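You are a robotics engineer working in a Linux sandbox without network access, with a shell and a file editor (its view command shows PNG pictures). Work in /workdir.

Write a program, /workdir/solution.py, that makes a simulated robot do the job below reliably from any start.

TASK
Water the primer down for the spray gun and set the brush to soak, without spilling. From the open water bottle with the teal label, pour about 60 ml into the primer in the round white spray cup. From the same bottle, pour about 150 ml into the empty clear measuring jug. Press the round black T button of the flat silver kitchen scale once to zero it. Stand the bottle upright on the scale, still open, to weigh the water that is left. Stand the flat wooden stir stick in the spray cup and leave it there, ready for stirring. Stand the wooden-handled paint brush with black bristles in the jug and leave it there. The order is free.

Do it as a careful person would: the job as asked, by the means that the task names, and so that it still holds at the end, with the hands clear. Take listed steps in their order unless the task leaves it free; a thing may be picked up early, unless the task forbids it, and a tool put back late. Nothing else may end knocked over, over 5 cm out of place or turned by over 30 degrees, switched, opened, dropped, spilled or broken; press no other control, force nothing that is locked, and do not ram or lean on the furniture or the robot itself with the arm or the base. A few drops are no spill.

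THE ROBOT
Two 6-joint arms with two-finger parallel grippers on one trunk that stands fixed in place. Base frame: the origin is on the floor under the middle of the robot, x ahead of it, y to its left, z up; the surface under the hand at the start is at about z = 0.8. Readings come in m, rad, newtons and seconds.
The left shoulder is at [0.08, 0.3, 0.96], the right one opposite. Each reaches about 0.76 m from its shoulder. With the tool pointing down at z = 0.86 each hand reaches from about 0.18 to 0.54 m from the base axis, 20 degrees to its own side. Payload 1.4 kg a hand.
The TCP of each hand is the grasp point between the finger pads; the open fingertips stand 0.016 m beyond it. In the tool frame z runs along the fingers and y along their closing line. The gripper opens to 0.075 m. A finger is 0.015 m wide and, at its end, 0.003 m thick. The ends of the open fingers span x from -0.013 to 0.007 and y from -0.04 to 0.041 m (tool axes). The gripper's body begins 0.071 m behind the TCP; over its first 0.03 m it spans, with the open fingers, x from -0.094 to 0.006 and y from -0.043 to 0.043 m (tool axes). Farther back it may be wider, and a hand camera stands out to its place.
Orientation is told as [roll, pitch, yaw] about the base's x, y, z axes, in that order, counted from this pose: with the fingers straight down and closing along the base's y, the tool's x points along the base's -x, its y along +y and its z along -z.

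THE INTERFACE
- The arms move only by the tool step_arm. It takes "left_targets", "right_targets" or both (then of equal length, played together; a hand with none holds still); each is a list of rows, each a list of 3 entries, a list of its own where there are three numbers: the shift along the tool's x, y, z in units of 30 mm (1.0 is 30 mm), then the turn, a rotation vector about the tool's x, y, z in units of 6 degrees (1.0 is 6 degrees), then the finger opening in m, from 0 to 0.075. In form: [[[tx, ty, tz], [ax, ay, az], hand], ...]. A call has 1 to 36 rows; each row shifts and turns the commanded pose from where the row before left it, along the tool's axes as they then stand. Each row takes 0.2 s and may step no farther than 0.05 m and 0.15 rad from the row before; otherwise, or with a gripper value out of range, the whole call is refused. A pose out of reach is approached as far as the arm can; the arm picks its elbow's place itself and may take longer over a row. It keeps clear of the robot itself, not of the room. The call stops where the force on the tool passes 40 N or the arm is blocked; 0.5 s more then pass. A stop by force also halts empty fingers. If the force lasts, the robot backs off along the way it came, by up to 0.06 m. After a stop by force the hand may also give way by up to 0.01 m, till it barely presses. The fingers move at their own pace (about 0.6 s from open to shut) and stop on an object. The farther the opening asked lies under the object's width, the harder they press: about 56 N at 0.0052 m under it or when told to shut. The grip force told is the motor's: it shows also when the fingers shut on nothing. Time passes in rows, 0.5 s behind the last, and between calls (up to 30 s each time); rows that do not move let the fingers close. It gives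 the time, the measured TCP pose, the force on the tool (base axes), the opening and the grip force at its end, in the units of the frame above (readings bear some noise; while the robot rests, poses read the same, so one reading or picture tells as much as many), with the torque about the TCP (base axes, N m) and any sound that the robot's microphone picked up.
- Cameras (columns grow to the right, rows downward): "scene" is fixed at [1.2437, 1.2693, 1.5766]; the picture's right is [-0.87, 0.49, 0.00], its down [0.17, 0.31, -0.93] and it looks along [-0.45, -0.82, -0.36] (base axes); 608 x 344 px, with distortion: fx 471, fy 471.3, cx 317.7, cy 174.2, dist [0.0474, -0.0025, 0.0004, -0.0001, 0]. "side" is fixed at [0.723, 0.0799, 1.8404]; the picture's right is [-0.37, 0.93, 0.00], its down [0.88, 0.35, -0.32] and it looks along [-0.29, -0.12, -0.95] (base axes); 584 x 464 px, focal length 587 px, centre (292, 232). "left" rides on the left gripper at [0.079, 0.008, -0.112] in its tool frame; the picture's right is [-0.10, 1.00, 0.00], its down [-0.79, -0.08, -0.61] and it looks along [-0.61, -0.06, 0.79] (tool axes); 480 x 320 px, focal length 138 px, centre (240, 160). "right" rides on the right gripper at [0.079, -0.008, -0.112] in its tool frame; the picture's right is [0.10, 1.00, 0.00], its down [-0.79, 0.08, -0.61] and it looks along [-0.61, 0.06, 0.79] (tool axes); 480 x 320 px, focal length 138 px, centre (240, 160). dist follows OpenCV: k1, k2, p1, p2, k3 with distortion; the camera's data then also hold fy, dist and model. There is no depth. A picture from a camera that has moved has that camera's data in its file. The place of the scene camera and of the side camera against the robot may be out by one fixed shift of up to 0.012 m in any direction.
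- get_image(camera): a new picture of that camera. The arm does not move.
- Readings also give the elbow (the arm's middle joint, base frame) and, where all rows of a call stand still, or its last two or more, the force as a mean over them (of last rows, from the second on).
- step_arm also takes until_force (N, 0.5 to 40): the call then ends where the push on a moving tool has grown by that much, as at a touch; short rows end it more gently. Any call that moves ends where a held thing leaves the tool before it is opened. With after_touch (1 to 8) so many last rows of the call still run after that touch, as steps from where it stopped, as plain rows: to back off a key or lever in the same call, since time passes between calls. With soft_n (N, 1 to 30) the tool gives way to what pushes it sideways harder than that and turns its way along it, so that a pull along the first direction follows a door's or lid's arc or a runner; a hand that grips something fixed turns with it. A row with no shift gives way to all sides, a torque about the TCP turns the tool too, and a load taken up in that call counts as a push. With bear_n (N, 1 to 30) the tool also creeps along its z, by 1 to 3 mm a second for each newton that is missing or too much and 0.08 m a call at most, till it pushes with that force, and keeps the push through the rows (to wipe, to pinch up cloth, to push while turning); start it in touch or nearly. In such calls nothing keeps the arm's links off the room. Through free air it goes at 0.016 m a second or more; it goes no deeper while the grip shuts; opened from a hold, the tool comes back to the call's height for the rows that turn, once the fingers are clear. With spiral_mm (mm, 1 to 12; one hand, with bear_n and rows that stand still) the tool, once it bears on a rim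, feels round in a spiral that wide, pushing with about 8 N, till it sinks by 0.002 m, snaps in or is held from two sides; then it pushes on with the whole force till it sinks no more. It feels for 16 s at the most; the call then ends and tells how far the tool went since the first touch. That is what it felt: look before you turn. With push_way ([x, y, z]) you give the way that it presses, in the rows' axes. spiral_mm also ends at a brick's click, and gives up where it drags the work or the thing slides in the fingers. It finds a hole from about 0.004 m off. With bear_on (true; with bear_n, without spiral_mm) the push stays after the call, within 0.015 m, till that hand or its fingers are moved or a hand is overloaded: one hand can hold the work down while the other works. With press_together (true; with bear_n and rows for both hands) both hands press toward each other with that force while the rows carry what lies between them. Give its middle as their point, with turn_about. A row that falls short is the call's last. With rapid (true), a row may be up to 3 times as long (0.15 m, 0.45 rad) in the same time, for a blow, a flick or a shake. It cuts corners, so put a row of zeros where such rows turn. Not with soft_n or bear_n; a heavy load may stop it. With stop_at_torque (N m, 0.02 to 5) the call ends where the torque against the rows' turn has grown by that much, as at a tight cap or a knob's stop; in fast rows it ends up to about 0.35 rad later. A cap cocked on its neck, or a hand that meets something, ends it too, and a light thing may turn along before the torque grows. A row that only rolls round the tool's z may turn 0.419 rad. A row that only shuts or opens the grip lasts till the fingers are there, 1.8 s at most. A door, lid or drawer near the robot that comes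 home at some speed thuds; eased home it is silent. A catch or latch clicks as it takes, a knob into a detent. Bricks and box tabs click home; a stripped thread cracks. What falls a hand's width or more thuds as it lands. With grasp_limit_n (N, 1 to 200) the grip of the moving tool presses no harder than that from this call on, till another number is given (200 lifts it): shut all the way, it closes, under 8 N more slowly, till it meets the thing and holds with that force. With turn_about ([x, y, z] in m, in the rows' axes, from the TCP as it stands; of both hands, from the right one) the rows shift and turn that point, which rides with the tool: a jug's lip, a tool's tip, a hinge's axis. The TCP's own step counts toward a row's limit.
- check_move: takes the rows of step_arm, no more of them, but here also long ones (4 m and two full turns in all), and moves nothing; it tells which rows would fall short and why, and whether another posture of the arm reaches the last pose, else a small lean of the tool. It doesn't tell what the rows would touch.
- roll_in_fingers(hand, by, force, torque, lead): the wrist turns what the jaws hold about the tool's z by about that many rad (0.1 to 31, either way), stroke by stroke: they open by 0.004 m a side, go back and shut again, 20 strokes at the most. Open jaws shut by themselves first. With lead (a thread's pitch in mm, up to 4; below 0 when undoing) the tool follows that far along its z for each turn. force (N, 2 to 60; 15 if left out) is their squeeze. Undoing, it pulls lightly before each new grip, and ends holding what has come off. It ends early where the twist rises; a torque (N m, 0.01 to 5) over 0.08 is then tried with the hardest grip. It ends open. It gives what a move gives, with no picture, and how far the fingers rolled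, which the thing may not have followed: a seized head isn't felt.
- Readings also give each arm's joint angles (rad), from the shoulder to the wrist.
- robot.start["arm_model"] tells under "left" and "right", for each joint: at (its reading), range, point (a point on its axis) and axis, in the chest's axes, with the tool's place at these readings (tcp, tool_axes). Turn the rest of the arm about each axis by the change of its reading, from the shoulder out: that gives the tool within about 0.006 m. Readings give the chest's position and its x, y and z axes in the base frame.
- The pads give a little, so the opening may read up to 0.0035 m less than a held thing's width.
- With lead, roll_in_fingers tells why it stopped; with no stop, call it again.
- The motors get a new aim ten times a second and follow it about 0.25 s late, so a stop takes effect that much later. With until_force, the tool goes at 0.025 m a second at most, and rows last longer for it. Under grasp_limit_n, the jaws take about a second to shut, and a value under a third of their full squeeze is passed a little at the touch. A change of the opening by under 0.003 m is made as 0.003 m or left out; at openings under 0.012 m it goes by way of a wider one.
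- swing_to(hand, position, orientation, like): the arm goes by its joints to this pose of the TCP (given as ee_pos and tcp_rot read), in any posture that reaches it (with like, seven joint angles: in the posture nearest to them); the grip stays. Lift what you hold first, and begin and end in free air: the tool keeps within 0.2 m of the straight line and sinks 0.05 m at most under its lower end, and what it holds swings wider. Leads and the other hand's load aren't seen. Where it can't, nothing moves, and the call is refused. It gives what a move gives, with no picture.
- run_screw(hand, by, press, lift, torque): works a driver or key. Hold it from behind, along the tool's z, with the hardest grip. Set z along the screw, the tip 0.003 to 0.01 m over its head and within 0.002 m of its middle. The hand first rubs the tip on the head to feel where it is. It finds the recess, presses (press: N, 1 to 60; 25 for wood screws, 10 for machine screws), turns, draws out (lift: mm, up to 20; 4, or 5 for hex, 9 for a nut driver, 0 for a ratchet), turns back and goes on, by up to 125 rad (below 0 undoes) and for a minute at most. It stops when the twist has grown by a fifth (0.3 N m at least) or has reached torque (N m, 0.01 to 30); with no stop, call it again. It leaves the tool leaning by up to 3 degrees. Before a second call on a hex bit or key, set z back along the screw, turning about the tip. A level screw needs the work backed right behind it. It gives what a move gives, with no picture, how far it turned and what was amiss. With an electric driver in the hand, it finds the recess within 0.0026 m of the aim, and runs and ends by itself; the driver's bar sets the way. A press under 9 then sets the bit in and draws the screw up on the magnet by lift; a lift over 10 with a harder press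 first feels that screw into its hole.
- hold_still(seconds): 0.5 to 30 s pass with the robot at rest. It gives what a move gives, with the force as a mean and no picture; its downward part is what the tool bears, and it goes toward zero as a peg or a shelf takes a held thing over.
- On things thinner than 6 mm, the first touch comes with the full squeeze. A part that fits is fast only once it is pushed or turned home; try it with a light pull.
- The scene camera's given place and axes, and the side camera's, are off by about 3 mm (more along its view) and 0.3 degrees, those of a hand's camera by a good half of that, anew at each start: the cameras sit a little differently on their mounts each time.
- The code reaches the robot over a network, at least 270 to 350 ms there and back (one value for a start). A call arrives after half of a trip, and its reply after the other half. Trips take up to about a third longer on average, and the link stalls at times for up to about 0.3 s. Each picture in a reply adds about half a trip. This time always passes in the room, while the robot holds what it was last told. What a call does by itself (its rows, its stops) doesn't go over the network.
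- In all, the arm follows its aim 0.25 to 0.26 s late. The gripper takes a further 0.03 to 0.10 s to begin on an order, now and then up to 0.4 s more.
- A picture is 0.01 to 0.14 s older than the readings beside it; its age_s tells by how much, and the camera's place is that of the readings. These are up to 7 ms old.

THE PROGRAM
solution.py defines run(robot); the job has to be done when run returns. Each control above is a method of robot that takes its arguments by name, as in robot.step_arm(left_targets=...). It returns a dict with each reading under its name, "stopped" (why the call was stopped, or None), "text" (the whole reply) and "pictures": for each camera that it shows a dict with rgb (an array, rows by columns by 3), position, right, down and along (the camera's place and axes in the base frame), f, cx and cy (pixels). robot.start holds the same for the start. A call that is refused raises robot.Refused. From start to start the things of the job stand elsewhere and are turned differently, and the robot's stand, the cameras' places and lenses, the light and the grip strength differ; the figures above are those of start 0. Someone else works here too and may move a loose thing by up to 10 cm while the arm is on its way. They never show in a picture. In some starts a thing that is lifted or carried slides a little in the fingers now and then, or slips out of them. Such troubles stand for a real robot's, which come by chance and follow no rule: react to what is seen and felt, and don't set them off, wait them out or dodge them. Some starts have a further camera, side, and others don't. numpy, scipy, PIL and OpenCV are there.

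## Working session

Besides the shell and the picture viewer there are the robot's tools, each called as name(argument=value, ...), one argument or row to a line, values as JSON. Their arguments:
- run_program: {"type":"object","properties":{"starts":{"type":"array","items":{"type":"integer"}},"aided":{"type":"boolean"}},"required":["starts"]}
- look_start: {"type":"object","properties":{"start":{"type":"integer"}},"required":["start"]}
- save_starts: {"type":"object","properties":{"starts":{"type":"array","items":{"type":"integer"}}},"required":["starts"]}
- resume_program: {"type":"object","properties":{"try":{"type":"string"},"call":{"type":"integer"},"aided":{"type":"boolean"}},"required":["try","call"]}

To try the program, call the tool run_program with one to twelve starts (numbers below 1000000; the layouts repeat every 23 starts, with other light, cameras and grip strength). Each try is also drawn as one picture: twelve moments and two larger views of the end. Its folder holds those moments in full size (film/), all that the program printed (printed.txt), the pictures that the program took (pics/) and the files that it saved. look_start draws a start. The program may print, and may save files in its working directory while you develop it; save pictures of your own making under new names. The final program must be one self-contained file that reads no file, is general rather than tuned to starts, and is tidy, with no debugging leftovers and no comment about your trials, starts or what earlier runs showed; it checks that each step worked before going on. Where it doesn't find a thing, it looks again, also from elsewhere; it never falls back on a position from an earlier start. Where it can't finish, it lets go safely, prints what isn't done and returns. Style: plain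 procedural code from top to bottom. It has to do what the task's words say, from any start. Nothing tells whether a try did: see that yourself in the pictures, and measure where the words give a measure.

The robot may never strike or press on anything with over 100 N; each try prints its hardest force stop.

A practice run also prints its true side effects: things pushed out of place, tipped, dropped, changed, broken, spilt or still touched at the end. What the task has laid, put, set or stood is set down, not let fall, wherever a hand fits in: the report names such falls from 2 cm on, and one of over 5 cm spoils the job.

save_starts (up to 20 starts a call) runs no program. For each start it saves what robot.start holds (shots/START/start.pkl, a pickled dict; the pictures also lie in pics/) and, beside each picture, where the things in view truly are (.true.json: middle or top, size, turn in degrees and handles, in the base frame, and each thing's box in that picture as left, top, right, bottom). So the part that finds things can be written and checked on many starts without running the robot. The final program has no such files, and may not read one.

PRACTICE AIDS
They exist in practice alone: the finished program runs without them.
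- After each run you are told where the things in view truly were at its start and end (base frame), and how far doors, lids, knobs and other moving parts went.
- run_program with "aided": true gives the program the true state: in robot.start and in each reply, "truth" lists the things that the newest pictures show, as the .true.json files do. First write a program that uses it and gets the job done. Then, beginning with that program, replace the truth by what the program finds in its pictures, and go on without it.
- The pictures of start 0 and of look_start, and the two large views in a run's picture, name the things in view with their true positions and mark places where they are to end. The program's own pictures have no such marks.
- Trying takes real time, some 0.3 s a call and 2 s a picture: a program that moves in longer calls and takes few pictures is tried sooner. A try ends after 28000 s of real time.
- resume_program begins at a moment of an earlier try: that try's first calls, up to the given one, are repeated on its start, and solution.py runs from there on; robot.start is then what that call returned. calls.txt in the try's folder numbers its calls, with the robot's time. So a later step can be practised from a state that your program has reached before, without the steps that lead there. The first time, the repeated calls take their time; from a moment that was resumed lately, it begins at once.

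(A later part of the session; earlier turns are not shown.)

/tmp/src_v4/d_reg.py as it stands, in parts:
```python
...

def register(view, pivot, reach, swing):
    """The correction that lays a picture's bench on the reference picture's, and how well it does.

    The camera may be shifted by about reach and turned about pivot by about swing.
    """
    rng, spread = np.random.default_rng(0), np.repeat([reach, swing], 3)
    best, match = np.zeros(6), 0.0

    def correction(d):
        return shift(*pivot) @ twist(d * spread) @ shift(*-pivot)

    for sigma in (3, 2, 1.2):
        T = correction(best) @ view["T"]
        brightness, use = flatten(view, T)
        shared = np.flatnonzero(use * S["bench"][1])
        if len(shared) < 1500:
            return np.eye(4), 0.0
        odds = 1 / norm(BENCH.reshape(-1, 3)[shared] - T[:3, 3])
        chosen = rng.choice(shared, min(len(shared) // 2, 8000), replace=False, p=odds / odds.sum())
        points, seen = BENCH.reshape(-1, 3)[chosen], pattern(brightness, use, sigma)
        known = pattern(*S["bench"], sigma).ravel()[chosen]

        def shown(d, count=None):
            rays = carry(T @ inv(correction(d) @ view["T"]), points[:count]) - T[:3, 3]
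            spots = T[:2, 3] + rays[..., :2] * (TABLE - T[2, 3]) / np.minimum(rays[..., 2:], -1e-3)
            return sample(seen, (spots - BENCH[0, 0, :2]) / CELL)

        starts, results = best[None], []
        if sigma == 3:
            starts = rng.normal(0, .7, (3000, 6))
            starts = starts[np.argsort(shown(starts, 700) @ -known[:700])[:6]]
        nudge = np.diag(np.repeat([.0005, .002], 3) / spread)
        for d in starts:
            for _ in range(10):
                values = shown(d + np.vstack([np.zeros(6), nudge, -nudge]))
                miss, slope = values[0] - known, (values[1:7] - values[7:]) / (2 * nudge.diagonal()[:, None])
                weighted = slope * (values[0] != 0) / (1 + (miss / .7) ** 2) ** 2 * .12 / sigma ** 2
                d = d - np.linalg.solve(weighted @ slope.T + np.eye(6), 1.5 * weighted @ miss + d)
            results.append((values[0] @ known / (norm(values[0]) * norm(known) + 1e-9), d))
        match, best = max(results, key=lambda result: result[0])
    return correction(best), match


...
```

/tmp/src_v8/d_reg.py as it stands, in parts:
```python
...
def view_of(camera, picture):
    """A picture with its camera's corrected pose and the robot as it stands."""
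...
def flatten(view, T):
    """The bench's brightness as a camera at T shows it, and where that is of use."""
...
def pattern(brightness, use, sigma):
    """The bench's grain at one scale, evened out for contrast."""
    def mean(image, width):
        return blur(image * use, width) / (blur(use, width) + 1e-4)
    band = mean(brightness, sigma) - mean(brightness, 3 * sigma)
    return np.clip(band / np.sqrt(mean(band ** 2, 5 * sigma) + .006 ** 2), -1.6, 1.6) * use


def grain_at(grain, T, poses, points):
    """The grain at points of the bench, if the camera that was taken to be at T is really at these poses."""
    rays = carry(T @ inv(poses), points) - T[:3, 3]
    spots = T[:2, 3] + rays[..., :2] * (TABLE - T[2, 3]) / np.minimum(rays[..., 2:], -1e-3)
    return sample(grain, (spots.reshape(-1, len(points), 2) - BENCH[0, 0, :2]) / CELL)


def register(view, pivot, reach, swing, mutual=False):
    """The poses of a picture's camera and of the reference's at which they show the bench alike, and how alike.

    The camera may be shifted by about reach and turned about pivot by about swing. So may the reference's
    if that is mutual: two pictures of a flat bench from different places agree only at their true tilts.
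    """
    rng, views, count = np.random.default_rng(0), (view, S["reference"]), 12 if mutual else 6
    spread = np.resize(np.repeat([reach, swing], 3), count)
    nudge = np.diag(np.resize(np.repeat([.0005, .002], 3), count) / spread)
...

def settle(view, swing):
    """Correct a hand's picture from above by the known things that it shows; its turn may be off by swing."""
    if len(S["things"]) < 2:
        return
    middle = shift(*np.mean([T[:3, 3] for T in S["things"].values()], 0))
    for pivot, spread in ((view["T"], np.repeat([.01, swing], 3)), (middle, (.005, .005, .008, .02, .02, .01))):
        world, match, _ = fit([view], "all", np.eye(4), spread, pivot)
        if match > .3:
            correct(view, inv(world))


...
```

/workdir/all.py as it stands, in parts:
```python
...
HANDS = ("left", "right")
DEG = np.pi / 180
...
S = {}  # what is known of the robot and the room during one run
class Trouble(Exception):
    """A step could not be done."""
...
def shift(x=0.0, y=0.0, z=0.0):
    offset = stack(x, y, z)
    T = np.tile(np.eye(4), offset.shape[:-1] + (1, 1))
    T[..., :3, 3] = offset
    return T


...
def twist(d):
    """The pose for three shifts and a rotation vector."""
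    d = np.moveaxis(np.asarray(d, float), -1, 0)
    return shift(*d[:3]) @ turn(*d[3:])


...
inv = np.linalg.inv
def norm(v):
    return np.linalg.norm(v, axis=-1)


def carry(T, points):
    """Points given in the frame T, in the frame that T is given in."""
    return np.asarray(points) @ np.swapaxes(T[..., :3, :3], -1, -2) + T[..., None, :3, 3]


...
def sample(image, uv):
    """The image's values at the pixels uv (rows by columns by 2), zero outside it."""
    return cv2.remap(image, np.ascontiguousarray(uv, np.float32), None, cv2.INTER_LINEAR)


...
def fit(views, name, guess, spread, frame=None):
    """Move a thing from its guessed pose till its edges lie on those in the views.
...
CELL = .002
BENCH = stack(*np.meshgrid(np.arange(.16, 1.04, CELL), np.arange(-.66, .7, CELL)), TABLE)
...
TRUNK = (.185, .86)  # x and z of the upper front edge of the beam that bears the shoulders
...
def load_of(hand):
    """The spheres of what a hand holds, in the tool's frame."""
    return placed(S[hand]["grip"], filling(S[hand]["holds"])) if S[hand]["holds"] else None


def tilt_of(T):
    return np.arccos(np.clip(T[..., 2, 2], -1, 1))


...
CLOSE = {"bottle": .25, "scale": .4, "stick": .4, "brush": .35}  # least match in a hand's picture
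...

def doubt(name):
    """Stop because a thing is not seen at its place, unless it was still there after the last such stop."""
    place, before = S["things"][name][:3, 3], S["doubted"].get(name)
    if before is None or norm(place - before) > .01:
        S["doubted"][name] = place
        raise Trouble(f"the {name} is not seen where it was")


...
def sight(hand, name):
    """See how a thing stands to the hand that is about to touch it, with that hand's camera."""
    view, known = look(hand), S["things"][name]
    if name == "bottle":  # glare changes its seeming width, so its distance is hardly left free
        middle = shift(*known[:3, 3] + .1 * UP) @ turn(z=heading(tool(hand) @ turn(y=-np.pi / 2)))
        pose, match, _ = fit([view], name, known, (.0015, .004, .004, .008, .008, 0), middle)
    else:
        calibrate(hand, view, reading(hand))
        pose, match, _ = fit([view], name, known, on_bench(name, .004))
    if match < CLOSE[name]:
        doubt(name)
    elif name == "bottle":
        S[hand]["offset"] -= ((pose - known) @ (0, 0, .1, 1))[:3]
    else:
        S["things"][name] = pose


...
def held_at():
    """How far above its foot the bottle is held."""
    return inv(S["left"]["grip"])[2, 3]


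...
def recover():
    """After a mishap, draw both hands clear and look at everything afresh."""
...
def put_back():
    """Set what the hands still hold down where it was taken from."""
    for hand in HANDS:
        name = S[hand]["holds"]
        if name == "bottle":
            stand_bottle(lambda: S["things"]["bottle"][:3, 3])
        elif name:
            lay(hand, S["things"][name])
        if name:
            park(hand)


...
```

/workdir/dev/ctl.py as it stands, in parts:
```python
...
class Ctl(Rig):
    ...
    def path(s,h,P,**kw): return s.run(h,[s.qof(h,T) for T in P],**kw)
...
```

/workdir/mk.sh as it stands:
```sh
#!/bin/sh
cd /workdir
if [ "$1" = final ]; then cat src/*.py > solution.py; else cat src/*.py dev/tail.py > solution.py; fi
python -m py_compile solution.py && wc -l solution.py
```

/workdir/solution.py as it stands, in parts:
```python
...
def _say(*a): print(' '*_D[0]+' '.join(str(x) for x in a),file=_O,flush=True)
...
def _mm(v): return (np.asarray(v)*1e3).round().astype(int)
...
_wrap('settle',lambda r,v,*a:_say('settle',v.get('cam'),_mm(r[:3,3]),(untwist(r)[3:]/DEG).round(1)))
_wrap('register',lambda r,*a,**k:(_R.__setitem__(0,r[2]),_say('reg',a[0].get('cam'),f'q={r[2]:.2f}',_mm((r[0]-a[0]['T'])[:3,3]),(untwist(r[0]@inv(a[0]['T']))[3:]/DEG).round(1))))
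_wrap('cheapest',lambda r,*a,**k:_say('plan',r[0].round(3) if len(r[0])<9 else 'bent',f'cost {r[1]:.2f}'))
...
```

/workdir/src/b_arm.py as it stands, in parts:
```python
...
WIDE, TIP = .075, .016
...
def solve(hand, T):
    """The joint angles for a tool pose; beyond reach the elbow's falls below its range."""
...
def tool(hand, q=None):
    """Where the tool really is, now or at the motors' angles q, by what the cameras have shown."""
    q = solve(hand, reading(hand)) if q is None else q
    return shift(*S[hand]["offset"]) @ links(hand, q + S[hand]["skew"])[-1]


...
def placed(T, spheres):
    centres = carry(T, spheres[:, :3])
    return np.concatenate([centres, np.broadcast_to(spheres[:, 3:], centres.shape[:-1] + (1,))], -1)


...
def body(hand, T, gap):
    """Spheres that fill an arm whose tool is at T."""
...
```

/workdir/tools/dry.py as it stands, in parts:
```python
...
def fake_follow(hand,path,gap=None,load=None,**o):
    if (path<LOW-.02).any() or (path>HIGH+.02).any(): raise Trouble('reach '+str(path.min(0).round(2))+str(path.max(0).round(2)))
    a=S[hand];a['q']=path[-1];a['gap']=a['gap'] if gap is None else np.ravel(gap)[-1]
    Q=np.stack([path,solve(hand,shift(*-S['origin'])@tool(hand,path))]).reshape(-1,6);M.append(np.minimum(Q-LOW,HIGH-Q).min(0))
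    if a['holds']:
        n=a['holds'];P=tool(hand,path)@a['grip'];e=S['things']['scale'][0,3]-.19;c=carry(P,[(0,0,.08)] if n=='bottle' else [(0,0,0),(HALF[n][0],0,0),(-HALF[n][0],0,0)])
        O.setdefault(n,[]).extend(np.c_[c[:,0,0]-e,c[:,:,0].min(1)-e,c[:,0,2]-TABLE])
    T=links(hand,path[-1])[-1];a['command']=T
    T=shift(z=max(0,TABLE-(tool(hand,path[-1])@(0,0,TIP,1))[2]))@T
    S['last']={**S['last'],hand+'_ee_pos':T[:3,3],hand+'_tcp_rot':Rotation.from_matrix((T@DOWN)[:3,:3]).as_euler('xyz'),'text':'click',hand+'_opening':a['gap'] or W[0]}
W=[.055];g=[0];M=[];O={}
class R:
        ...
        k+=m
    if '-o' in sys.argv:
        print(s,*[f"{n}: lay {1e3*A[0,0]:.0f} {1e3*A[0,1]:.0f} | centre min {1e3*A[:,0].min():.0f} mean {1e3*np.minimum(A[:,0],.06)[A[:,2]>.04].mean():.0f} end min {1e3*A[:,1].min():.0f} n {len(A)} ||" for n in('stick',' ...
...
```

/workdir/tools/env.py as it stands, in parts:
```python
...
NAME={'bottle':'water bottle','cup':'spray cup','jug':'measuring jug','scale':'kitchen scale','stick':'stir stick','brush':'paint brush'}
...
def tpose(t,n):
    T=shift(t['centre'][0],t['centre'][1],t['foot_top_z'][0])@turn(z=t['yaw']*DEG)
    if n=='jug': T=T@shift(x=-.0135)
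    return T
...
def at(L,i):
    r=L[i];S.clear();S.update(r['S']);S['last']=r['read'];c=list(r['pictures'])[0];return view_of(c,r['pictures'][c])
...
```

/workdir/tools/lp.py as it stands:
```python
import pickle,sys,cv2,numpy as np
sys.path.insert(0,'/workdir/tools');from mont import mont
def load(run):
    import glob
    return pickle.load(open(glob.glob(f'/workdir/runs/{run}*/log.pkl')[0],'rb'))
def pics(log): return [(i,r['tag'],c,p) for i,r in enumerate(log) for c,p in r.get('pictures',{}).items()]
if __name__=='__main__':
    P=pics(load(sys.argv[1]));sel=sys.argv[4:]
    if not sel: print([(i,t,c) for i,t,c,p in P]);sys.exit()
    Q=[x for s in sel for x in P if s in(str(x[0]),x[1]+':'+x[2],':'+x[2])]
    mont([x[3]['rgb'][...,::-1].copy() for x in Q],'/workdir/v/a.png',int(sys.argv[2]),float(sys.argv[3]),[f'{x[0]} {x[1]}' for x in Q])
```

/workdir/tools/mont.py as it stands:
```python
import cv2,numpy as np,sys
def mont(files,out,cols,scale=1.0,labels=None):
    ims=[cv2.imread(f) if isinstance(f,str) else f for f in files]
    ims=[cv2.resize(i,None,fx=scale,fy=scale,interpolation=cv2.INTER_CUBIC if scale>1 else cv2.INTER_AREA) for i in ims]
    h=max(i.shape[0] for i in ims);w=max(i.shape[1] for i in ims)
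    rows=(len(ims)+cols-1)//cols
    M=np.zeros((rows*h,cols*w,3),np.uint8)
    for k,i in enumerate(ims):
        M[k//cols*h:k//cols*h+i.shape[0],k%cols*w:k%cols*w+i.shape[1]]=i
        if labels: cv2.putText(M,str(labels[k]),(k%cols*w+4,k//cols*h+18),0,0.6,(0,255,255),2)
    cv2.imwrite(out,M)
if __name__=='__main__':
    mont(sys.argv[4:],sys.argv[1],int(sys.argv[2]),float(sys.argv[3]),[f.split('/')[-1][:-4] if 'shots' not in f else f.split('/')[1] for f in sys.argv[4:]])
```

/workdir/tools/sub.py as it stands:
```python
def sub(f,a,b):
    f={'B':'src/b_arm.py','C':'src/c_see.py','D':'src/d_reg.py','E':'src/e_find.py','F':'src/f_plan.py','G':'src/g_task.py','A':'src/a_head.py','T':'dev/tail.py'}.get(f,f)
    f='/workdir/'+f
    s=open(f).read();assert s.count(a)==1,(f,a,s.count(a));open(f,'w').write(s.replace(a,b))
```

```bash
cd /workdir; python - <<'E'
import sys,re;sys.path.insert(0,'tools')
from sub import sub
s=open('src/d_reg.py').read()
a=s.index('def register(');b=s.index('def settle(')
s=s[:a]+'''def register(view, pivot, reach, swing):
    """The pose of a picture's camera at which it shows the bench as the reference does, and how alike they are.

    The camera may be shifted by about reach and turned about pivot by about swing.
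    """
    rng, spread = np.random.default_rng(0), np.repeat([reach, swing], 3)
    nudge = np.diag(np.repeat([.0005, .002], 3) / spread)
    reference, best, match = flatten(S["reference"], S["reference"]["T"]), np.zeros(6), 0.0

    def poses(d):
        return shift(*pivot) @ twist(d * spread) @ shift(*-pivot) @ view["T"]

    for sigma in (3, 2, 1.2):
        taken = poses(best)
        brightness, use = flatten(view, taken)
        shared = BENCH[use * reference[1] > 0]
        if len(shared) < 1500:
            return taken, 0.0
        odds = 1 / norm(shared - taken[:3, 3])
        points = rng.choice(shared, min(len(shared) // 2, 8000), replace=False, p=odds / odds.sum())
        grain = pattern(brightness, use, sigma)
        known = sample(pattern(*reference, sigma), (points[None, :, :2] - BENCH[0, 0, :2]) / CELL)[0]
        starts, results = best[None], []
        if sigma == 3:
            starts = rng.normal(0, .7, (3000, 6))
            starts = starts[np.argsort(-grain_at(grain, taken, poses(starts), points[:700]) @ known[:700])[:6]]
        for d in starts:
            for _ in range(10):
                seen = grain_at(grain, taken, poses(d + np.vstack([np.zeros(6), nudge, -nudge])), points)
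                miss, slope = seen[0] - known, (seen[1:7] - seen[7:]) / (2 * nudge.diagonal()[:, None])
                weighted = slope * (seen[0] * known != 0) / (1 + (miss / .7) ** 2) ** 2 * .12 / sigma ** 2
                d = d - np.linalg.solve(weighted @ slope.T + np.eye(6), 1.5 * weighted @ miss + d)
            results.append((seen[0] @ known / (norm(seen[0]) * norm(known) + 1e-9), d))
        match, best = max(results, key=lambda result: result[0])
    return poses(best), match


def correct(view, correction):
    view.update(T=correction @ view["T"], robot=placed(correction, view["robot"]))


def set_right(view, pivot, reach, swing, least):
    """Correct a picture's camera by the bench that it shows; gives the correction, or None if the match is poor."""
    camera, match = register(view, pivot, reach, swing)
    if match <= least:
        return None
    correction = camera @ inv(view["T"])
    correct(view, correction)
    return correction


'''+s[b:]
open('src/d_reg.py','w').write(s)
sub('G','''def doubt(name):
    """Stop because a thing is not seen at its place, unless it was still there after the last such stop."""
    place, before = S["things"][name][:3, 3], S["doubted"].get(name)
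    if before is None or norm(place - before) > .01:
        S["doubted"][name] = place
        raise Trouble(f"the {name} is not seen where it was")
''','''def rechecked(name):
    """Whether a thing was still found at its place after it had been missed there."""
    return name in S["doubted"] and norm((S["things"][name] - S["doubted"][name])[:3, 3]) < .01


def doubt(name):
    """Stop for a fresh look, because a thing is not seen at its place."""
    if not rechecked(name):
        S["doubted"][name] = S["things"][name]
        raise Trouble(f"the {name} is not seen where it was")
''')
sub('G','''        pose, match, _ = fit([view], name, known, (.0015, .004, .004, .008, .008, 0), middle)
''','''        pose, match, _ = fit([view], name, known, (.0015, .004, .004, .008, .008, 0), middle)
        if match < CLOSE[name] and rechecked(name):  # so it is the hand that is off
            pose, match, _ = fit([view], name, known, (.005, .012, .008, .02, .02, 0), middle)
''')
sub('G','''    """Set what the hands still hold down where it was taken from."""
''','''    """Draw the hands clear, and set what they still hold down where it was taken from."""
    recover()
''')
t=open('dev/tail.py').read()
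t=re.sub(r"_wrap\('settle'.*\n","",t).replace('r[2]),_say(\'reg\'','r[1]),_say(\'reg\'').replace("f'q={r[2]:.2f}',_mm((r[0]","f'q={r[1]:.2f}',_mm((r[0]")
open('dev/tail.py','w').write(t)
E
grep -n "register" dev/tail.py | cut -c1-200
cat > tools/a4.py <<'E'
from env import *
L=load('049_start5206')
r=next(r for r in L if r['tag']=='get_image');S.clear();S.update(r['S']);S['last']=r['read'];c=list(r['pictures'])[0];ref=view_of(c,r['pictures'][c])
for i in [i for i,r in enumerate(L) if r['tag']=='get_image' and list(r['pictures'])[0] in HANDS][:4]:
    v=at(L,i);S['reference']=ref;h=list(L[i]['pictures'])[0];t=time.time();o=register(v,tool(h)[:3,3],.007,.012);print(i,round(o[-1],4),o[0][:3,3]*1e3,round(time.time()-t,1))
E
python tools/a4.py; SRC=/tmp/src_v8 python tools/a4.py
```

```text
64:_wrap('register',lambda r,*a,**k:(_R.__setitem__(0,r[1]),_say('reg',a[0].get('cam'),f'q={r[1]:.2f}',_mm((r[0]-a[0]['T'])[:3,3]),(untwist(r[0]@inv(a[0]['T']))[3:]/DEG).round(1))))
14 0.4846 [262.233  87.543 996.941] 1.1
16 0.448 [256.731  86.642 955.315] 0.9
23 0.1962 [569.735 304.791 920.474] 1.0
25 0.2103 [598.619 271.748 870.585] 0.9
14 0.4827 [262.098  87.341 997.52 ] 1.2
16 0.4582 [256.8    86.737 955.198] 1.0
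23 0.195 [569.412 304.727 921.234] 1.0
25 0.2161 [598.642 272.473 871.457] 1.0
```

```bash
cd /workdir; python - <<'E'
s=open('tools/dry.py').read()
s=s.replace("    if a['holds']:\n        n=a['holds']","""    if '-c' in sys.argv:
        B=body(hand,tool(hand,path),a['gap']);oh=HANDS[hand=='left'];B2=body(oh,tool(oh),WIDE)
        if a['holds']: B=np.concatenate([B,placed(tool(hand,path),load_of(hand))],-2)
        C.append([(norm(B[:,:,None,:3]-B2[:,:3])-B[:,:,None,3]-B2[:,3]).min(),(norm(B[...,:2]-(-.035,0))-.03-B[...,3]).min(),(norm(np.maximum(B[...,[0,2]]-TRUNK,0))-B[...,3]).min()])
    if a['holds']:
        n=a['holds']""").replace("W=[.055];","C=[];W=[.055];").replace("    if '-o' in sys.argv:","    if '-c' in sys.argv: print(s,np.min(C,0),o if 'TROUBLE' in o else '',end=' | ',flush=True);C.clear();continue\n    if '-o' in sys.argv:")
open('tools/dry.py','w').write(s)
E
(timeout 570 python tools/dry.py -c 0 1 2 3 4 5 6 7 8 9 10 11 > /tmp/d1.txt &  timeout 570 python tools/dry.py -c 12 13 14 15 16 17 18 19 20 21 22 > /tmp/d2.txt; wait); cat /tmp/d1.txt /tmp/d2.txt
```

```text
0 [0.142 0.182 0.06 ]  | 1 [0.267 0.165 0.035]  | 2 [0.248 0.185 0.054]  | 3 [0.234 0.177 0.06 ]  | 4 [0.264 0.196 0.06 ]  | 5 [0.3   0.198 0.06 ]  | 6 [0.36  0.189 0.06 ]  | 7 [0.18  0.162 0.024]  | 8 [0.191 0.16  0.011]  | 9 [0.328 0.188 0.042]  | 10 [0.207 0.141 0.012]  | 11 [0.362 0.198 0.06 ]  | 12 [0.271 0.198 0.06 ]  | 13 [0.233 0.162 0.06 ]  | 14 [0.28  0.198 0.06 ]  | 15 [0.301 0.198 0.06 ]  | 16 [0.228 0.19  0.041]  | 17 [0.263 0.185 0.024]  | 18 [0.317 0.171 0.06 ]  | 19 [0.237 0.176 0.053]  | 20 [0.198 0.155 0.052]  | 21 [0.211 0.193 0.042]  | 22 [0.291 0.198 0.06 ]  | 
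```

```bash
cd /workdir; ls dev; ./mk.sh; cp -r src /tmp/src_v9
```

```text
__pycache__
cam.py
ctl.py
exp_dip.py
kin.py
noside
reg.py
tail.py
1731 solution.py
```

run_program(
  starts=[4806,4815,5220,5227,5301,5305,5312,5319],
  aided=true,
)

```text
start 4806: the program ran to its end; ended at 1815 s after 570 calls; force stops 0; side effects: none; picture: runs/051_start4806/film.png
truly, at the start (base frame, m): kitchen scale tare button middle [0.504, 0.125, 0.819], slid to -0.0 (shut 0.0, open 0.002); water bottle middle [0.765, 0.062, 0.9], turned 140.0 degrees; spray cup middle [0.6, -0.022, 0.859], turned -87.0 degrees; measuring jug middle [0.624, -0.197, 0.872], turned -15.0 degrees; kitchen scale pan top [0.608, 0.18, 0.818], turned -90.0 degrees; stir stick middle [0.469, -0.099, 0.802], turned 77.0 degrees; paint brush middle [0.469, -0.315, 0.808], turned -180.0 degrees; water bottle cap middle [0.46, 0.22, 0.805], turned -90.0 degrees; kitchen scale middle [0.59, 0.18, 0.809], turned -90.0 degrees
truly, at the end (base frame, m): kitchen scale tare button middle [0.504, 0.125, 0.82], slid to -0.0 (shut 0.0, open 0.002); water bottle middle [0.614, 0.215, 0.918], turned 120.0 degrees; spray cup middle [0.6, -0.022, 0.859], turned -87.0 degrees; measuring jug middle [0.624, -0.197, 0.872], turned -15.0 degrees; kitchen scale pan top [0.608, 0.179, 0.818], turned -90.0 degrees; stir stick middle [0.622, -0.004, 0.956], turned -164.0 degrees; paint brush middle [0.618, -0.175, 0.9], turned -118.0 degrees; water bottle cap middle [0.46, 0.22, 0.805], turned -90.0 degrees
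truly, parts that move: kitchen scale tare button slides from 0 (shut) to 2 (open) mm: -0 at the start, -0 to 2 on the way, -0 at the end
Mishap: the arm was stopped: stopped in row 9 (left hand): the held thing left the tool; the commanded pose is now the measured one
Mishap: the jug is not seen where it was
Mishap: the scale is not seen where it was
Mishap: the cup is not seen where it was
Mishap: the cup does not fill
By the scale, the jug got 149 ml and the cup 57 ml.

start 4815: the program ran to its end; ended at 896 s after 278 calls; force stops 0; side effects: none; picture: runs/051_start4815/film.png
truly, at the start (base frame, m): kitchen scale tare button middle [0.354, 0.075, 0.819], slid to -0.0 (shut 0.0, open 0.002); water bottle middle [0.688, 0.101, 0.9], turned 180.0 degrees; spray cup middle [0.466, -0.057, 0.859], turned -90.0 degrees; measuring jug middle [0.483, -0.216, 0.872], turned 5.0 degrees; kitchen scale pan top [0.458, 0.13, 0.818], turned -90.0 degrees; stir stick middle [0.277, -0.093, 0.802], turned -96.0 degrees; paint brush middle [0.319, -0.365, 0.808], turned -180.0 degrees; water bottle cap middle [0.31, 0.17, 0.805], turned -90.0 degrees; kitchen scale middle [0.44, 0.13, 0.809], turned -90.0 degrees
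truly, at the end (base frame, m): kitchen scale tare button middle [0.354, 0.075, 0.819], slid to -0.0 (shut 0.0, open 0.002); water bottle middle [0.474, 0.147, 0.917], turned -93.0 degrees; spray cup middle [0.466, -0.057, 0.859], turned -90.0 degrees; measuring jug middle [0.483, -0.216, 0.872], turned 5.0 degrees; kitchen scale pan top [0.458, 0.13, 0.818], turned -90.0 degrees; stir stick middle [0.511, -0.061, 0.937], turned 173.0 degrees; paint brush middle [0.475, -0.183, 0.908], turned -103.0 degrees; water bottle cap middle [0.31, 0.17, 0.805], turned -90.0 degrees; kitchen scale middle [0.44, 0.13, 0.809], turned -90.0 degrees; gun battery middle [0.656, 0.714, 1.031], turned -6.0 degrees
truly, parts that move: kitchen scale tare button slides from 0 (shut) to 2 (open) mm: -0 at the start, -0 to 1.3 on the way, -0 at the end
By the scale, the jug got 146 ml and the cup 55 ml.

start 5220: the program ran to its end; ended at 1093 s after 334 calls; force stops 0; side effects: none; picture: runs/051_start5220/film.png
truly, at the start (base frame, m): kitchen scale tare button middle [0.504, 0.125, 0.819], slid to -0.0 (shut 0.0, open 0.002); water bottle middle [0.765, 0.062, 0.9], turned 140.0 degrees; spray cup middle [0.6, -0.022, 0.859], turned -87.0 degrees; measuring jug middle [0.624, -0.197, 0.872], turned -15.0 degrees; kitchen scale pan top [0.608, 0.18, 0.818], turned -90.0 degrees; stir stick middle [0.469, -0.099, 0.802], turned 77.0 degrees; paint brush middle [0.469, -0.315, 0.808], turned -180.0 degrees; water bottle cap middle [0.46, 0.22, 0.805], turned -90.0 degrees; kitchen scale middle [0.59, 0.18, 0.809], turned -90.0 degrees
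truly, at the end (base frame, m): kitchen scale tare button middle [0.504, 0.125, 0.819], slid to -0.0 (shut 0.0, open 0.002); water bottle middle [0.609, 0.186, 0.918], turned -92.0 degrees; spray cup middle [0.6, -0.022, 0.859], turned -87.0 degrees; measuring jug middle [0.624, -0.197, 0.872], turned -15.0 degrees; kitchen scale pan top [0.608, 0.18, 0.818], turned -90.0 degrees; stir stick middle [0.638, 0.001, 0.936], turned -147.0 degrees; paint brush middle [0.64, -0.165, 0.912], turned -135.0 degrees; water bottle cap middle [0.46, 0.22, 0.805], turned -90.0 degrees
truly, parts that move: kitchen scale tare button slides from 0 (shut) to 2 (open) mm: -0 at the start, -0 to 1.9 on the way, -0 at the end
Mishap: the scale is not seen where it was
By the scale, the jug got 151 ml and the cup 69 ml.

start 5227: the program ran to its end; ended at 1164 s after 342 calls; force stops 0; side effects: none; picture: runs/051_start5227/film.png
truly, at the start (base frame, m): kitchen scale tare button middle [0.504, 0.225, 0.819], slid to -0.0 (shut 0.0, open 0.002); water bottle middle [0.75, 0.052, 0.9], turned -29.0 degrees; spray cup middle [0.585, 0.085, 0.859], turned 93.0 degrees; measuring jug middle [0.593, -0.089, 0.872], turned -161.0 degrees; kitchen scale pan top [0.608, 0.28, 0.818], turned -90.0 degrees; stir stick middle [0.47, 0.08, 0.802], turned -90.0 degrees; paint brush middle [0.469, -0.215, 0.808], turned -180.0 degrees; water bottle cap middle [0.46, 0.32, 0.805], turned -90.0 degrees; kitchen scale middle [0.59, 0.28, 0.809], turned -90.0 degrees
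truly, at the end (base frame, m): kitchen scale tare button middle [0.504, 0.225, 0.819], slid to -0.0 (shut 0.0, open 0.002); water bottle middle [0.612, 0.281, 0.918], turned -24.0 degrees; spray cup middle [0.585, 0.085, 0.859], turned 93.0 degrees; measuring jug middle [0.593, -0.089, 0.872], turned -161.0 degrees; kitchen scale pan top [0.608, 0.28, 0.818], turned -90.0 degrees; stir stick middle [0.627, 0.102, 0.937], turned -159.0 degrees; paint brush middle [0.627, -0.048, 0.911], turned -130.0 degrees; water bottle cap middle [0.46, 0.32, 0.805], turned -90.0 degrees; kitchen scale middle [0.59, 0.28, 0.809], turned -90.0 degrees
truly, parts that move: kitchen scale tare button slides from 0 (shut) to 2 (open) mm: -0 at the start, -0 to 1.1 on the way, -0 at the end
Mishap: the scale is not seen where it was
Mishap: the jug is not seen where it was
Mishap: the cup is not seen where it was
By the scale, the jug got 170 ml and the cup 57 ml.

start 5301: the program ran to its end; ended at 1013 s after 310 calls; force stops 0; side effects: spilled 16 ml, which were soaked up; picture: runs/051_start5301/film.png
truly, at the start (base frame, m): kitchen scale tare button middle [0.454, 0.225, 0.819], slid to -0.0 (shut 0.0, open 0.002); water bottle middle [0.727, 0.216, 0.9], turned -3.0 degrees; spray cup middle [0.557, 0.075, 0.859], turned 57.0 degrees; measuring jug middle [0.565, -0.114, 0.873], turned 179.0 degrees; kitchen scale pan top [0.558, 0.28, 0.818], turned -90.0 degrees; stir stick middle [0.386, 0.119, 0.802], turned -85.0 degrees; paint brush middle [0.419, -0.215, 0.808], turned -180.0 degrees; water bottle cap middle [0.41, 0.32, 0.805], turned -90.0 degrees; kitchen scale middle [0.54, 0.28, 0.809], turned -90.0 degrees
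truly, at the end (base frame, m): kitchen scale tare button middle [0.451, 0.227, 0.819], slid to -0.0 (shut 0.0, open 0.002); water bottle middle [0.563, 0.278, 0.917], turned 112.0 degrees; spray cup middle [0.557, 0.075, 0.859], turned 57.0 degrees; measuring jug middle [0.567, -0.113, 0.873], turned 179.0 degrees; kitchen scale pan top [0.556, 0.28, 0.818], turned -91.0 degrees; stir stick middle [0.601, 0.076, 0.936], turned -179.0 degrees; paint brush middle [0.594, -0.095, 0.901], turned -131.0 degrees; water bottle cap middle [0.41, 0.32, 0.805], turned -90.0 degrees; kitchen scale middle [0.538, 0.28, 0.809], turned -91.0 degrees
truly, parts that move: kitchen scale tare button slides from 0 (shut) to 2 (open) mm: -0 at the start, -0 to 1.3 on the way, -0 at the end
Mishap: the arm was stopped: stopped in row 9 (left hand): the held thing left the tool; the commanded pose is now the measured one
Mishap: the bottle is not seen where it was
By the scale, the jug got 145 ml and the cup 62 ml.

start 5305: the program ran to its end; ended at 1074 s after 340 calls; force stops 0; side effects: none; picture: runs/051_start5305/film.png
truly, at the start (base frame, m): kitchen scale tare button middle [0.404, 0.225, 0.819], slid to -0.0 (shut 0.0, open 0.002); water bottle middle [0.739, 0.205, 0.9], turned -9.0 degrees; spray cup middle [0.571, 0.085, 0.86], turned 14.0 degrees; measuring jug middle [0.548, -0.082, 0.873], turned -10.0 degrees; kitchen scale pan top [0.508, 0.28, 0.818], turned -90.0 degrees; stir stick middle [0.37, 0.08, 0.802], turned -90.0 degrees; paint brush middle [0.369, -0.215, 0.808], turned -180.0 degrees; water bottle cap middle [0.36, 0.32, 0.805], turned -90.0 degrees; kitchen scale middle [0.49, 0.28, 0.809], turned -90.0 degrees
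truly, at the end (base frame, m): kitchen scale tare button middle [0.404, 0.225, 0.819], slid to -0.0 (shut 0.0, open 0.002); water bottle middle [0.523, 0.267, 0.918], turned -114.0 degrees; spray cup middle [0.571, 0.085, 0.86], turned 14.0 degrees; measuring jug middle [0.549, -0.082, 0.873], turned -11.0 degrees; stir stick middle [0.613, 0.073, 0.937], turned 163.0 degrees; paint brush middle [0.552, -0.068, 0.901], turned -138.0 degrees; water bottle cap middle [0.36, 0.32, 0.805], turned -90.0 degrees; kitchen scale middle [0.49, 0.28, 0.809], turned -90.0 degrees
truly, parts that move: kitchen scale tare button slides from 0 (shut) to 2 (open) mm: -0 at the start, -0 to 1.8 on the way, -0 at the end
Mishap: the arm was stopped: stopped in row 5 (left hand): the held thing left the tool; the commanded pose is now the measured one
Mishap: the arm was stopped: stopped in row 9 (right hand): the held thing left the tool; the commanded pose is now the measured one
By the scale, the jug got 143 ml and the cup 55 ml.

start 5312: the program ran to its end; ended at 876 s after 276 calls; force stops 0; side effects: none; picture: runs/051_start5312/film.png
truly, at the start (base frame, m): kitchen scale tare button middle [0.504, 0.125, 0.819], slid to -0.0 (shut 0.0, open 0.002); water bottle middle [0.765, 0.062, 0.9], turned 140.0 degrees; spray cup middle [0.6, -0.022, 0.859], turned -87.0 degrees; measuring jug middle [0.624, -0.197, 0.872], turned -15.0 degrees; kitchen scale pan top [0.608, 0.18, 0.818], turned -90.0 degrees; stir stick middle [0.469, -0.099, 0.802], turned 77.0 degrees; paint brush middle [0.469, -0.315, 0.808], turned -180.0 degrees; water bottle cap middle [0.46, 0.22, 0.805], turned -90.0 degrees; kitchen scale middle [0.59, 0.18, 0.809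], turned -90.0 degrees
truly, at the end (base frame, m): kitchen scale tare button middle [0.504, 0.125, 0.819], slid to -0.0 (shut 0.0, open 0.002); water bottle middle [0.62, 0.193, 0.917], turned 152.0 degrees; spray cup middle [0.6, -0.022, 0.859], turned -87.0 degrees; measuring jug middle [0.624, -0.197, 0.872], turned -15.0 degrees; kitchen scale pan top [0.608, 0.18, 0.818], turned -90.0 degrees; stir stick middle [0.642, -0.009, 0.936], turned -164.0 degrees; paint brush middle [0.634, -0.161, 0.911], turned -130.0 degrees; water bottle cap middle [0.46, 0.22, 0.805], turned -90.0 degrees
truly, parts that move: kitchen scale tare button slides from 0 (shut) to 2 (open) mm: -0 at the start, -0 to 1.7 on the way, -0 at the end
By the scale, the jug got 146 ml and the cup 57 ml.

start 5319: the program ran to its end; ended at 1245 s after 358 calls; force stops 0; side effects: none; picture: runs/051_start5319/film.png
truly, at the start (base frame, m): kitchen scale tare button middle [0.504, 0.225, 0.819], slid to -0.0 (shut 0.0, open 0.002); water bottle middle [0.75, 0.052, 0.9], turned -29.0 degrees; spray cup middle [0.585, 0.085, 0.859], turned 93.0 degrees; measuring jug middle [0.593, -0.089, 0.872], turned -161.0 degrees; kitchen scale pan top [0.608, 0.28, 0.818], turned -90.0 degrees; stir stick middle [0.47, 0.08, 0.802], turned -90.0 degrees; paint brush middle [0.469, -0.215, 0.808], turned -180.0 degrees; water bottle cap middle [0.46, 0.32, 0.805], turned -90.0 degrees; kitchen scale middle [0.59, 0.28, 0.809], turned -90.0 degrees
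truly, at the end (base frame, m): kitchen scale tare button middle [0.504, 0.225, 0.819], slid to -0.0 (shut 0.0, open 0.002); water bottle middle [0.607, 0.294, 0.917], turned 50.0 degrees; spray cup middle [0.585, 0.085, 0.859], turned 93.0 degrees; measuring jug middle [0.593, -0.089, 0.872], turned -161.0 degrees; kitchen scale pan top [0.608, 0.28, 0.818], turned -90.0 degrees; stir stick middle [0.625, 0.105, 0.936], turned -153.0 degrees; paint brush middle [0.62, -0.068, 0.9], turned -128.0 degrees; water bottle cap middle [0.46, 0.32, 0.805], turned -90.0 degrees; kitchen scale middle [0.59, 0.28, 0.809], turned -90.0 degrees
truly, parts that move: kitchen scale tare button slides from 0 (shut) to 2 (open) mm: -0 at the start, -0 to 2 on the way, -0 at the end
Mishap: no room to press the button
Mishap: no room to press the button
Mishap: no room to press the button
Mishap: the jug is not seen where it was
Mishap: the scale is not seen where it was
Mishap: the cup is not seen where it was
By the scale, the jug got 149 ml and the cup 68 ml.
```

```bash
cd /workdir; for s in 5220 5227 5319 5301; do echo == $s; grep -E "WEIGH|POURED|TROUBLE" runs/051_start$s/out.txt | sed 's/^ *//; s/np.float64//g' | tr '\n' ';' | cut -c1-1100; echo; done
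```

```text
== 5220
TROUBLE the scale is not seen where it was;WEIGH 346 {'jug': 0, 'cup': 0} bias 0.0;POURED ('jug', 97.0);WEIGH 209 {'jug': 137, 'cup': 0} bias -2.06;POURED ('jug', 12.06);WEIGH 195 {'jug': 151, 'cup': 0} bias -2.16;POURED ('cup', 41.2);WEIGH 159 {'jug': 151, 'cup': 36} bias -1.87;POURED ('cup', 18.88);WEIGH 146 {'jug': 151, 'cup': 49} bias -1.54;POURED None;WEIGH 146 {'jug': 151, 'cup': 49} bias -1.54;POURED ('cup', 10.82);WEIGH 141 {'jug': 151, 'cup': 54} bias -1.21;POURED ('cup', 6);WEIGH 126 {'jug': 151, 'cup': 69} bias -1.73;

== 5227
WEIGH 346 {'jug': 0, 'cup': 0} bias 0.0;POURED ('jug', 97.0);TROUBLE the scale is not seen where it was;WEIGH 237 {'jug': 109, 'cup': 0} bias -0.62;TROUBLE the jug is not seen where it was;POURED ('jug', 29.419999999999998);WEIGH 210 {'jug': 136, 'cup': 0} bias -0.49;POURED ('jug', 12.68);WEIGH 176 {'jug': 170, 'cup': 0} bias -1.61;TROUBLE the cup is not seen where it was;POURED ('cup', 41.2);WEIGH 148 {'jug': 170, 'cup': 28} bias -0.87;POURED ('cup', 23.84);WEIGH 119 {'jug': 170, 'cup': 57} bias -1.18;

== 5319
TROUBLE no room to press the button;TROUBLE no room to press the button;TROUBLE no room to press the button;WEIGH 346 {'jug': 0, 'cup': 0} bias 0.0;TROUBLE the jug is not seen where it was;POURED ('jug', 97.0);TROUBLE the scale is not seen where it was;WEIGH 230 {'jug': 116, 'cup': 0} bias -0.97;POURED ('jug', 25.08);WEIGH 209 {'jug': 137, 'cup': 0} bias -0.76;POURED ('jug', 12.06);WEIGH 197 {'jug': 149, 'cup': 0} bias -0.76;TROUBLE the cup is not seen where it was;POURED ('cup', 41.2);WEIGH 164 {'jug': 149, 'cup': 33} bias -0.31;POURED ('cup', 20.74);WEIGH 149 {'jug': 149, 'cup': 48} bias 0.01;POURED ('cup', 11.44);WEIGH 129 {'jug': 149, 'cup': 68} bias -0.49;

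== 5301
TROUBLE the arm was stopped: stopped in row 9 (left hand): the held thing left the tool; the commanded pose is now the measured one;TROUBLE the bottle is not seen where it was;WEIGH 330 {'jug': 0, 'cup': 0} bias 0.0;POURED ('jug', 97.0);WEIGH 203 {'jug': 127, 'cup': 0} bias -1.55;POURED ('jug', 18.259999999999998);WEIGH 189 {'jug': 141, 'cup': 0} bias -1.32;POURED ('jug', 9);WEIGH 185 {'jug': 145, 'cup': 0} bias -1.06;POURED ('cup', 41.2);WEIGH 152 {'jug': 145, 'cup': 33} bias -0.6;POURED ('cup', 20.74);WEIGH 123 {'jug': 145, 'cup': 62} bias -1.09;
```

```bash
cd /workdir; cat > tools/a5.py <<'E'
# believed vs true bottle pose at each pour's last picture
from env import *
for name in sys.argv[1:]:
    L=load(name);print('==',name)
    for i,r in enumerate(L):
        if r['S'].get('pouring') and r['S']['pouring'][1] is None and not (L[i-1]['S'].get('pouring') and L[i-1]['S']['pouring'][1] is None):
            p=L[i-1];S.clear();S.update(r['S']);S['last']=p['read'];v=r['S']['pouring'][0]
            B=tool('left')@S['left']['grip'];t=p['tr']['water bottle'];tv=p['tr'][NAME[v]]
            c=carry(B,[(0,0,.1)])[0];V=S['things'][v][:3,3];TV=tpose(tv,v)[:3,3]
            j=next(k for k in range(i,len(L)) if L[k]['S'].get('grams')!=r['S']['grams'] or k==len(L)-1)
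            d=next((L[k]['S']['pouring'][1] for k in range(i,j+1) if L[k]['S'].get('pouring') and L[k]['S']['pouring'][1]),None)
            print(i,v,'dose',d and round(d),'got',r['S']['grams']-L[j]['S']['grams'],'tilt',round(tilt_of(B)/DEG,1),t['tilt'],'bias',round(S['bias']/DEG,1),'rel err',((c-V)-(t['centre']-TV)).round(3)*1e3,'held',round(held_at(),3),'vessel err',((V-TV)*1e3).round())
E
python tools/a5.py 051_start5220 051_start5227 051_start5319 051_start5301 051_start4806
```

```text
== 051_start5220
78 jug dose 97 got 137 tilt 64.6 66 bias 0.0 rel err [-6.  8. -7.] held 0.102 vessel err [  5. -20.   0.]
104 jug dose 12 got 14 tilt 70.1 72 bias -2.1 rel err [ -7.  15. -10.] held 0.109 vessel err [  5. -20.   0.]
129 cup dose 41 got 36 tilt 70.3 72 bias -2.2 rel err [-6. -0. -2.] held 0.091 vessel err [  6. -23.   0.]
154 cup dose 19 got 13 tilt 72.5 73 bias -1.9 rel err [-5. -2. -0.] held 0.089 vessel err [  6. -23.   0.]
202 cup dose 11 got 5 tilt 73.6 73 bias -1.5 rel err [-4. -9.  1.] held 0.094 vessel err [  6. -23.   0.]
227 cup dose 6 got 15 tilt 73.9 76 bias -1.2 rel err [-4. -6.  1.] held 0.089 vessel err [  6. -23.   0.]
== 051_start5227
68 jug dose 97 got 109 tilt 64.5 65 bias 0.0 rel err [ -5. -10.  -1.] held 0.086 vessel err [ 0. 17.  0.]
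137 jug dose 29 got 27 tilt 69.8 70 bias -0.6 rel err [-4. -9. -1.] held 0.086 vessel err [ 0. 17.  0.]
162 jug dose 13 got 34 tilt 70.4 73 bias -0.5 rel err [-18.  -9.  -6.] held 0.073 vessel err [ 0. 17.  0.]
207 cup dose 41 got 28 tilt 71.8 72 bias -1.6 rel err [-3. -2.  2.] held 0.084 vessel err [-1. 15.  0.]
232 cup dose 24 got 29 tilt 74.1 75 bias -0.9 rel err [-3. -1.  1.] held 0.084 vessel err [-1. 15.  0.]
== 051_start5319
104 jug dose 97 got 116 tilt 64.6 65 bias 0.0 rel err [-2. -0.  0.] held 0.091 vessel err [-3. 16.  0.]
140 jug dose 25 got 21 tilt 69.8 70 bias -1.0 rel err [-3. -1.  3.] held 0.091 vessel err [-3. 16.  0.]
165 jug dose 12 got 12 tilt 71.2 72 bias -0.8 rel err [-1.  5. -1.] held 0.1 vessel err [-3. 16.  0.]
199 cup dose 41 got 33 tilt 71.6 72 bias -0.8 rel err [-5. -5.  0.] held 0.085 vessel err [-2. 14.  0.]
223 cup dose 21 got 15 tilt 74.4 74 bias -0.3 rel err [-0. -6. -3.] held 0.092 vessel err [-2. 14.  0.]
248 cup dose 11 got 20 tilt 75.2 75 bias 0.0 rel err [ 0. -1. -2.] held 0.103 vessel err [-2. 14.  0.]
== 051_start5301
105 jug dose 97 got 127 tilt 65.5 66 bias 0.0 rel err [-1. -2. -1.] held 0.096 vessel err [3. 5. 0.]
130 jug dose 18 got 14 tilt 71.3 72 bias -1.5 rel err [-9. -1. -3.] held 0.094 vessel err [2. 5. 0.]
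155 jug dose 9 got 4 tilt 71.5 71 bias -1.3 rel err [-6. -0. -4.] held 0.093 vessel err [2. 5. 0.]
179 cup dose 41 got 33 tilt 72.1 72 bias -1.1 rel err [-3.  2. -1.] held 0.093 vessel err [3. 1. 0.]
203 cup dose 21 got 29 tilt 74.4 75 bias -0.6 rel err [-7.  1. -4.] held 0.096 vessel err [3. 1. 0.]
== 051_start4806
142 jug dose 97 got 117 tilt 64.4 65 bias 0.0 rel err [-0. -2.  4.] held 0.105 vessel err [-3. 14.  0.]
178 jug dose 24 got 19 tilt 69.8 70 bias -1.0 rel err [ 0. -0.  1.] held 0.104 vessel err [-3. 14.  0.]
203 jug dose 13 got 13 tilt 70.8 71 bias -0.7 rel err [-0. -6.  2.] held 0.1 vessel err [-3. 14.  0.]
257 cup dose 41 got 38 tilt 72.3 72 bias -0.8 rel err [ -3. -15.  -5.] held 0.093 vessel err [-3.  9.  0.]
459 cup dose 18 got 19 tilt 73.2 73 bias -0.6 rel err [ -7. -24.  -9.] held 0.091 vessel err [-1.  8.  0.]
```

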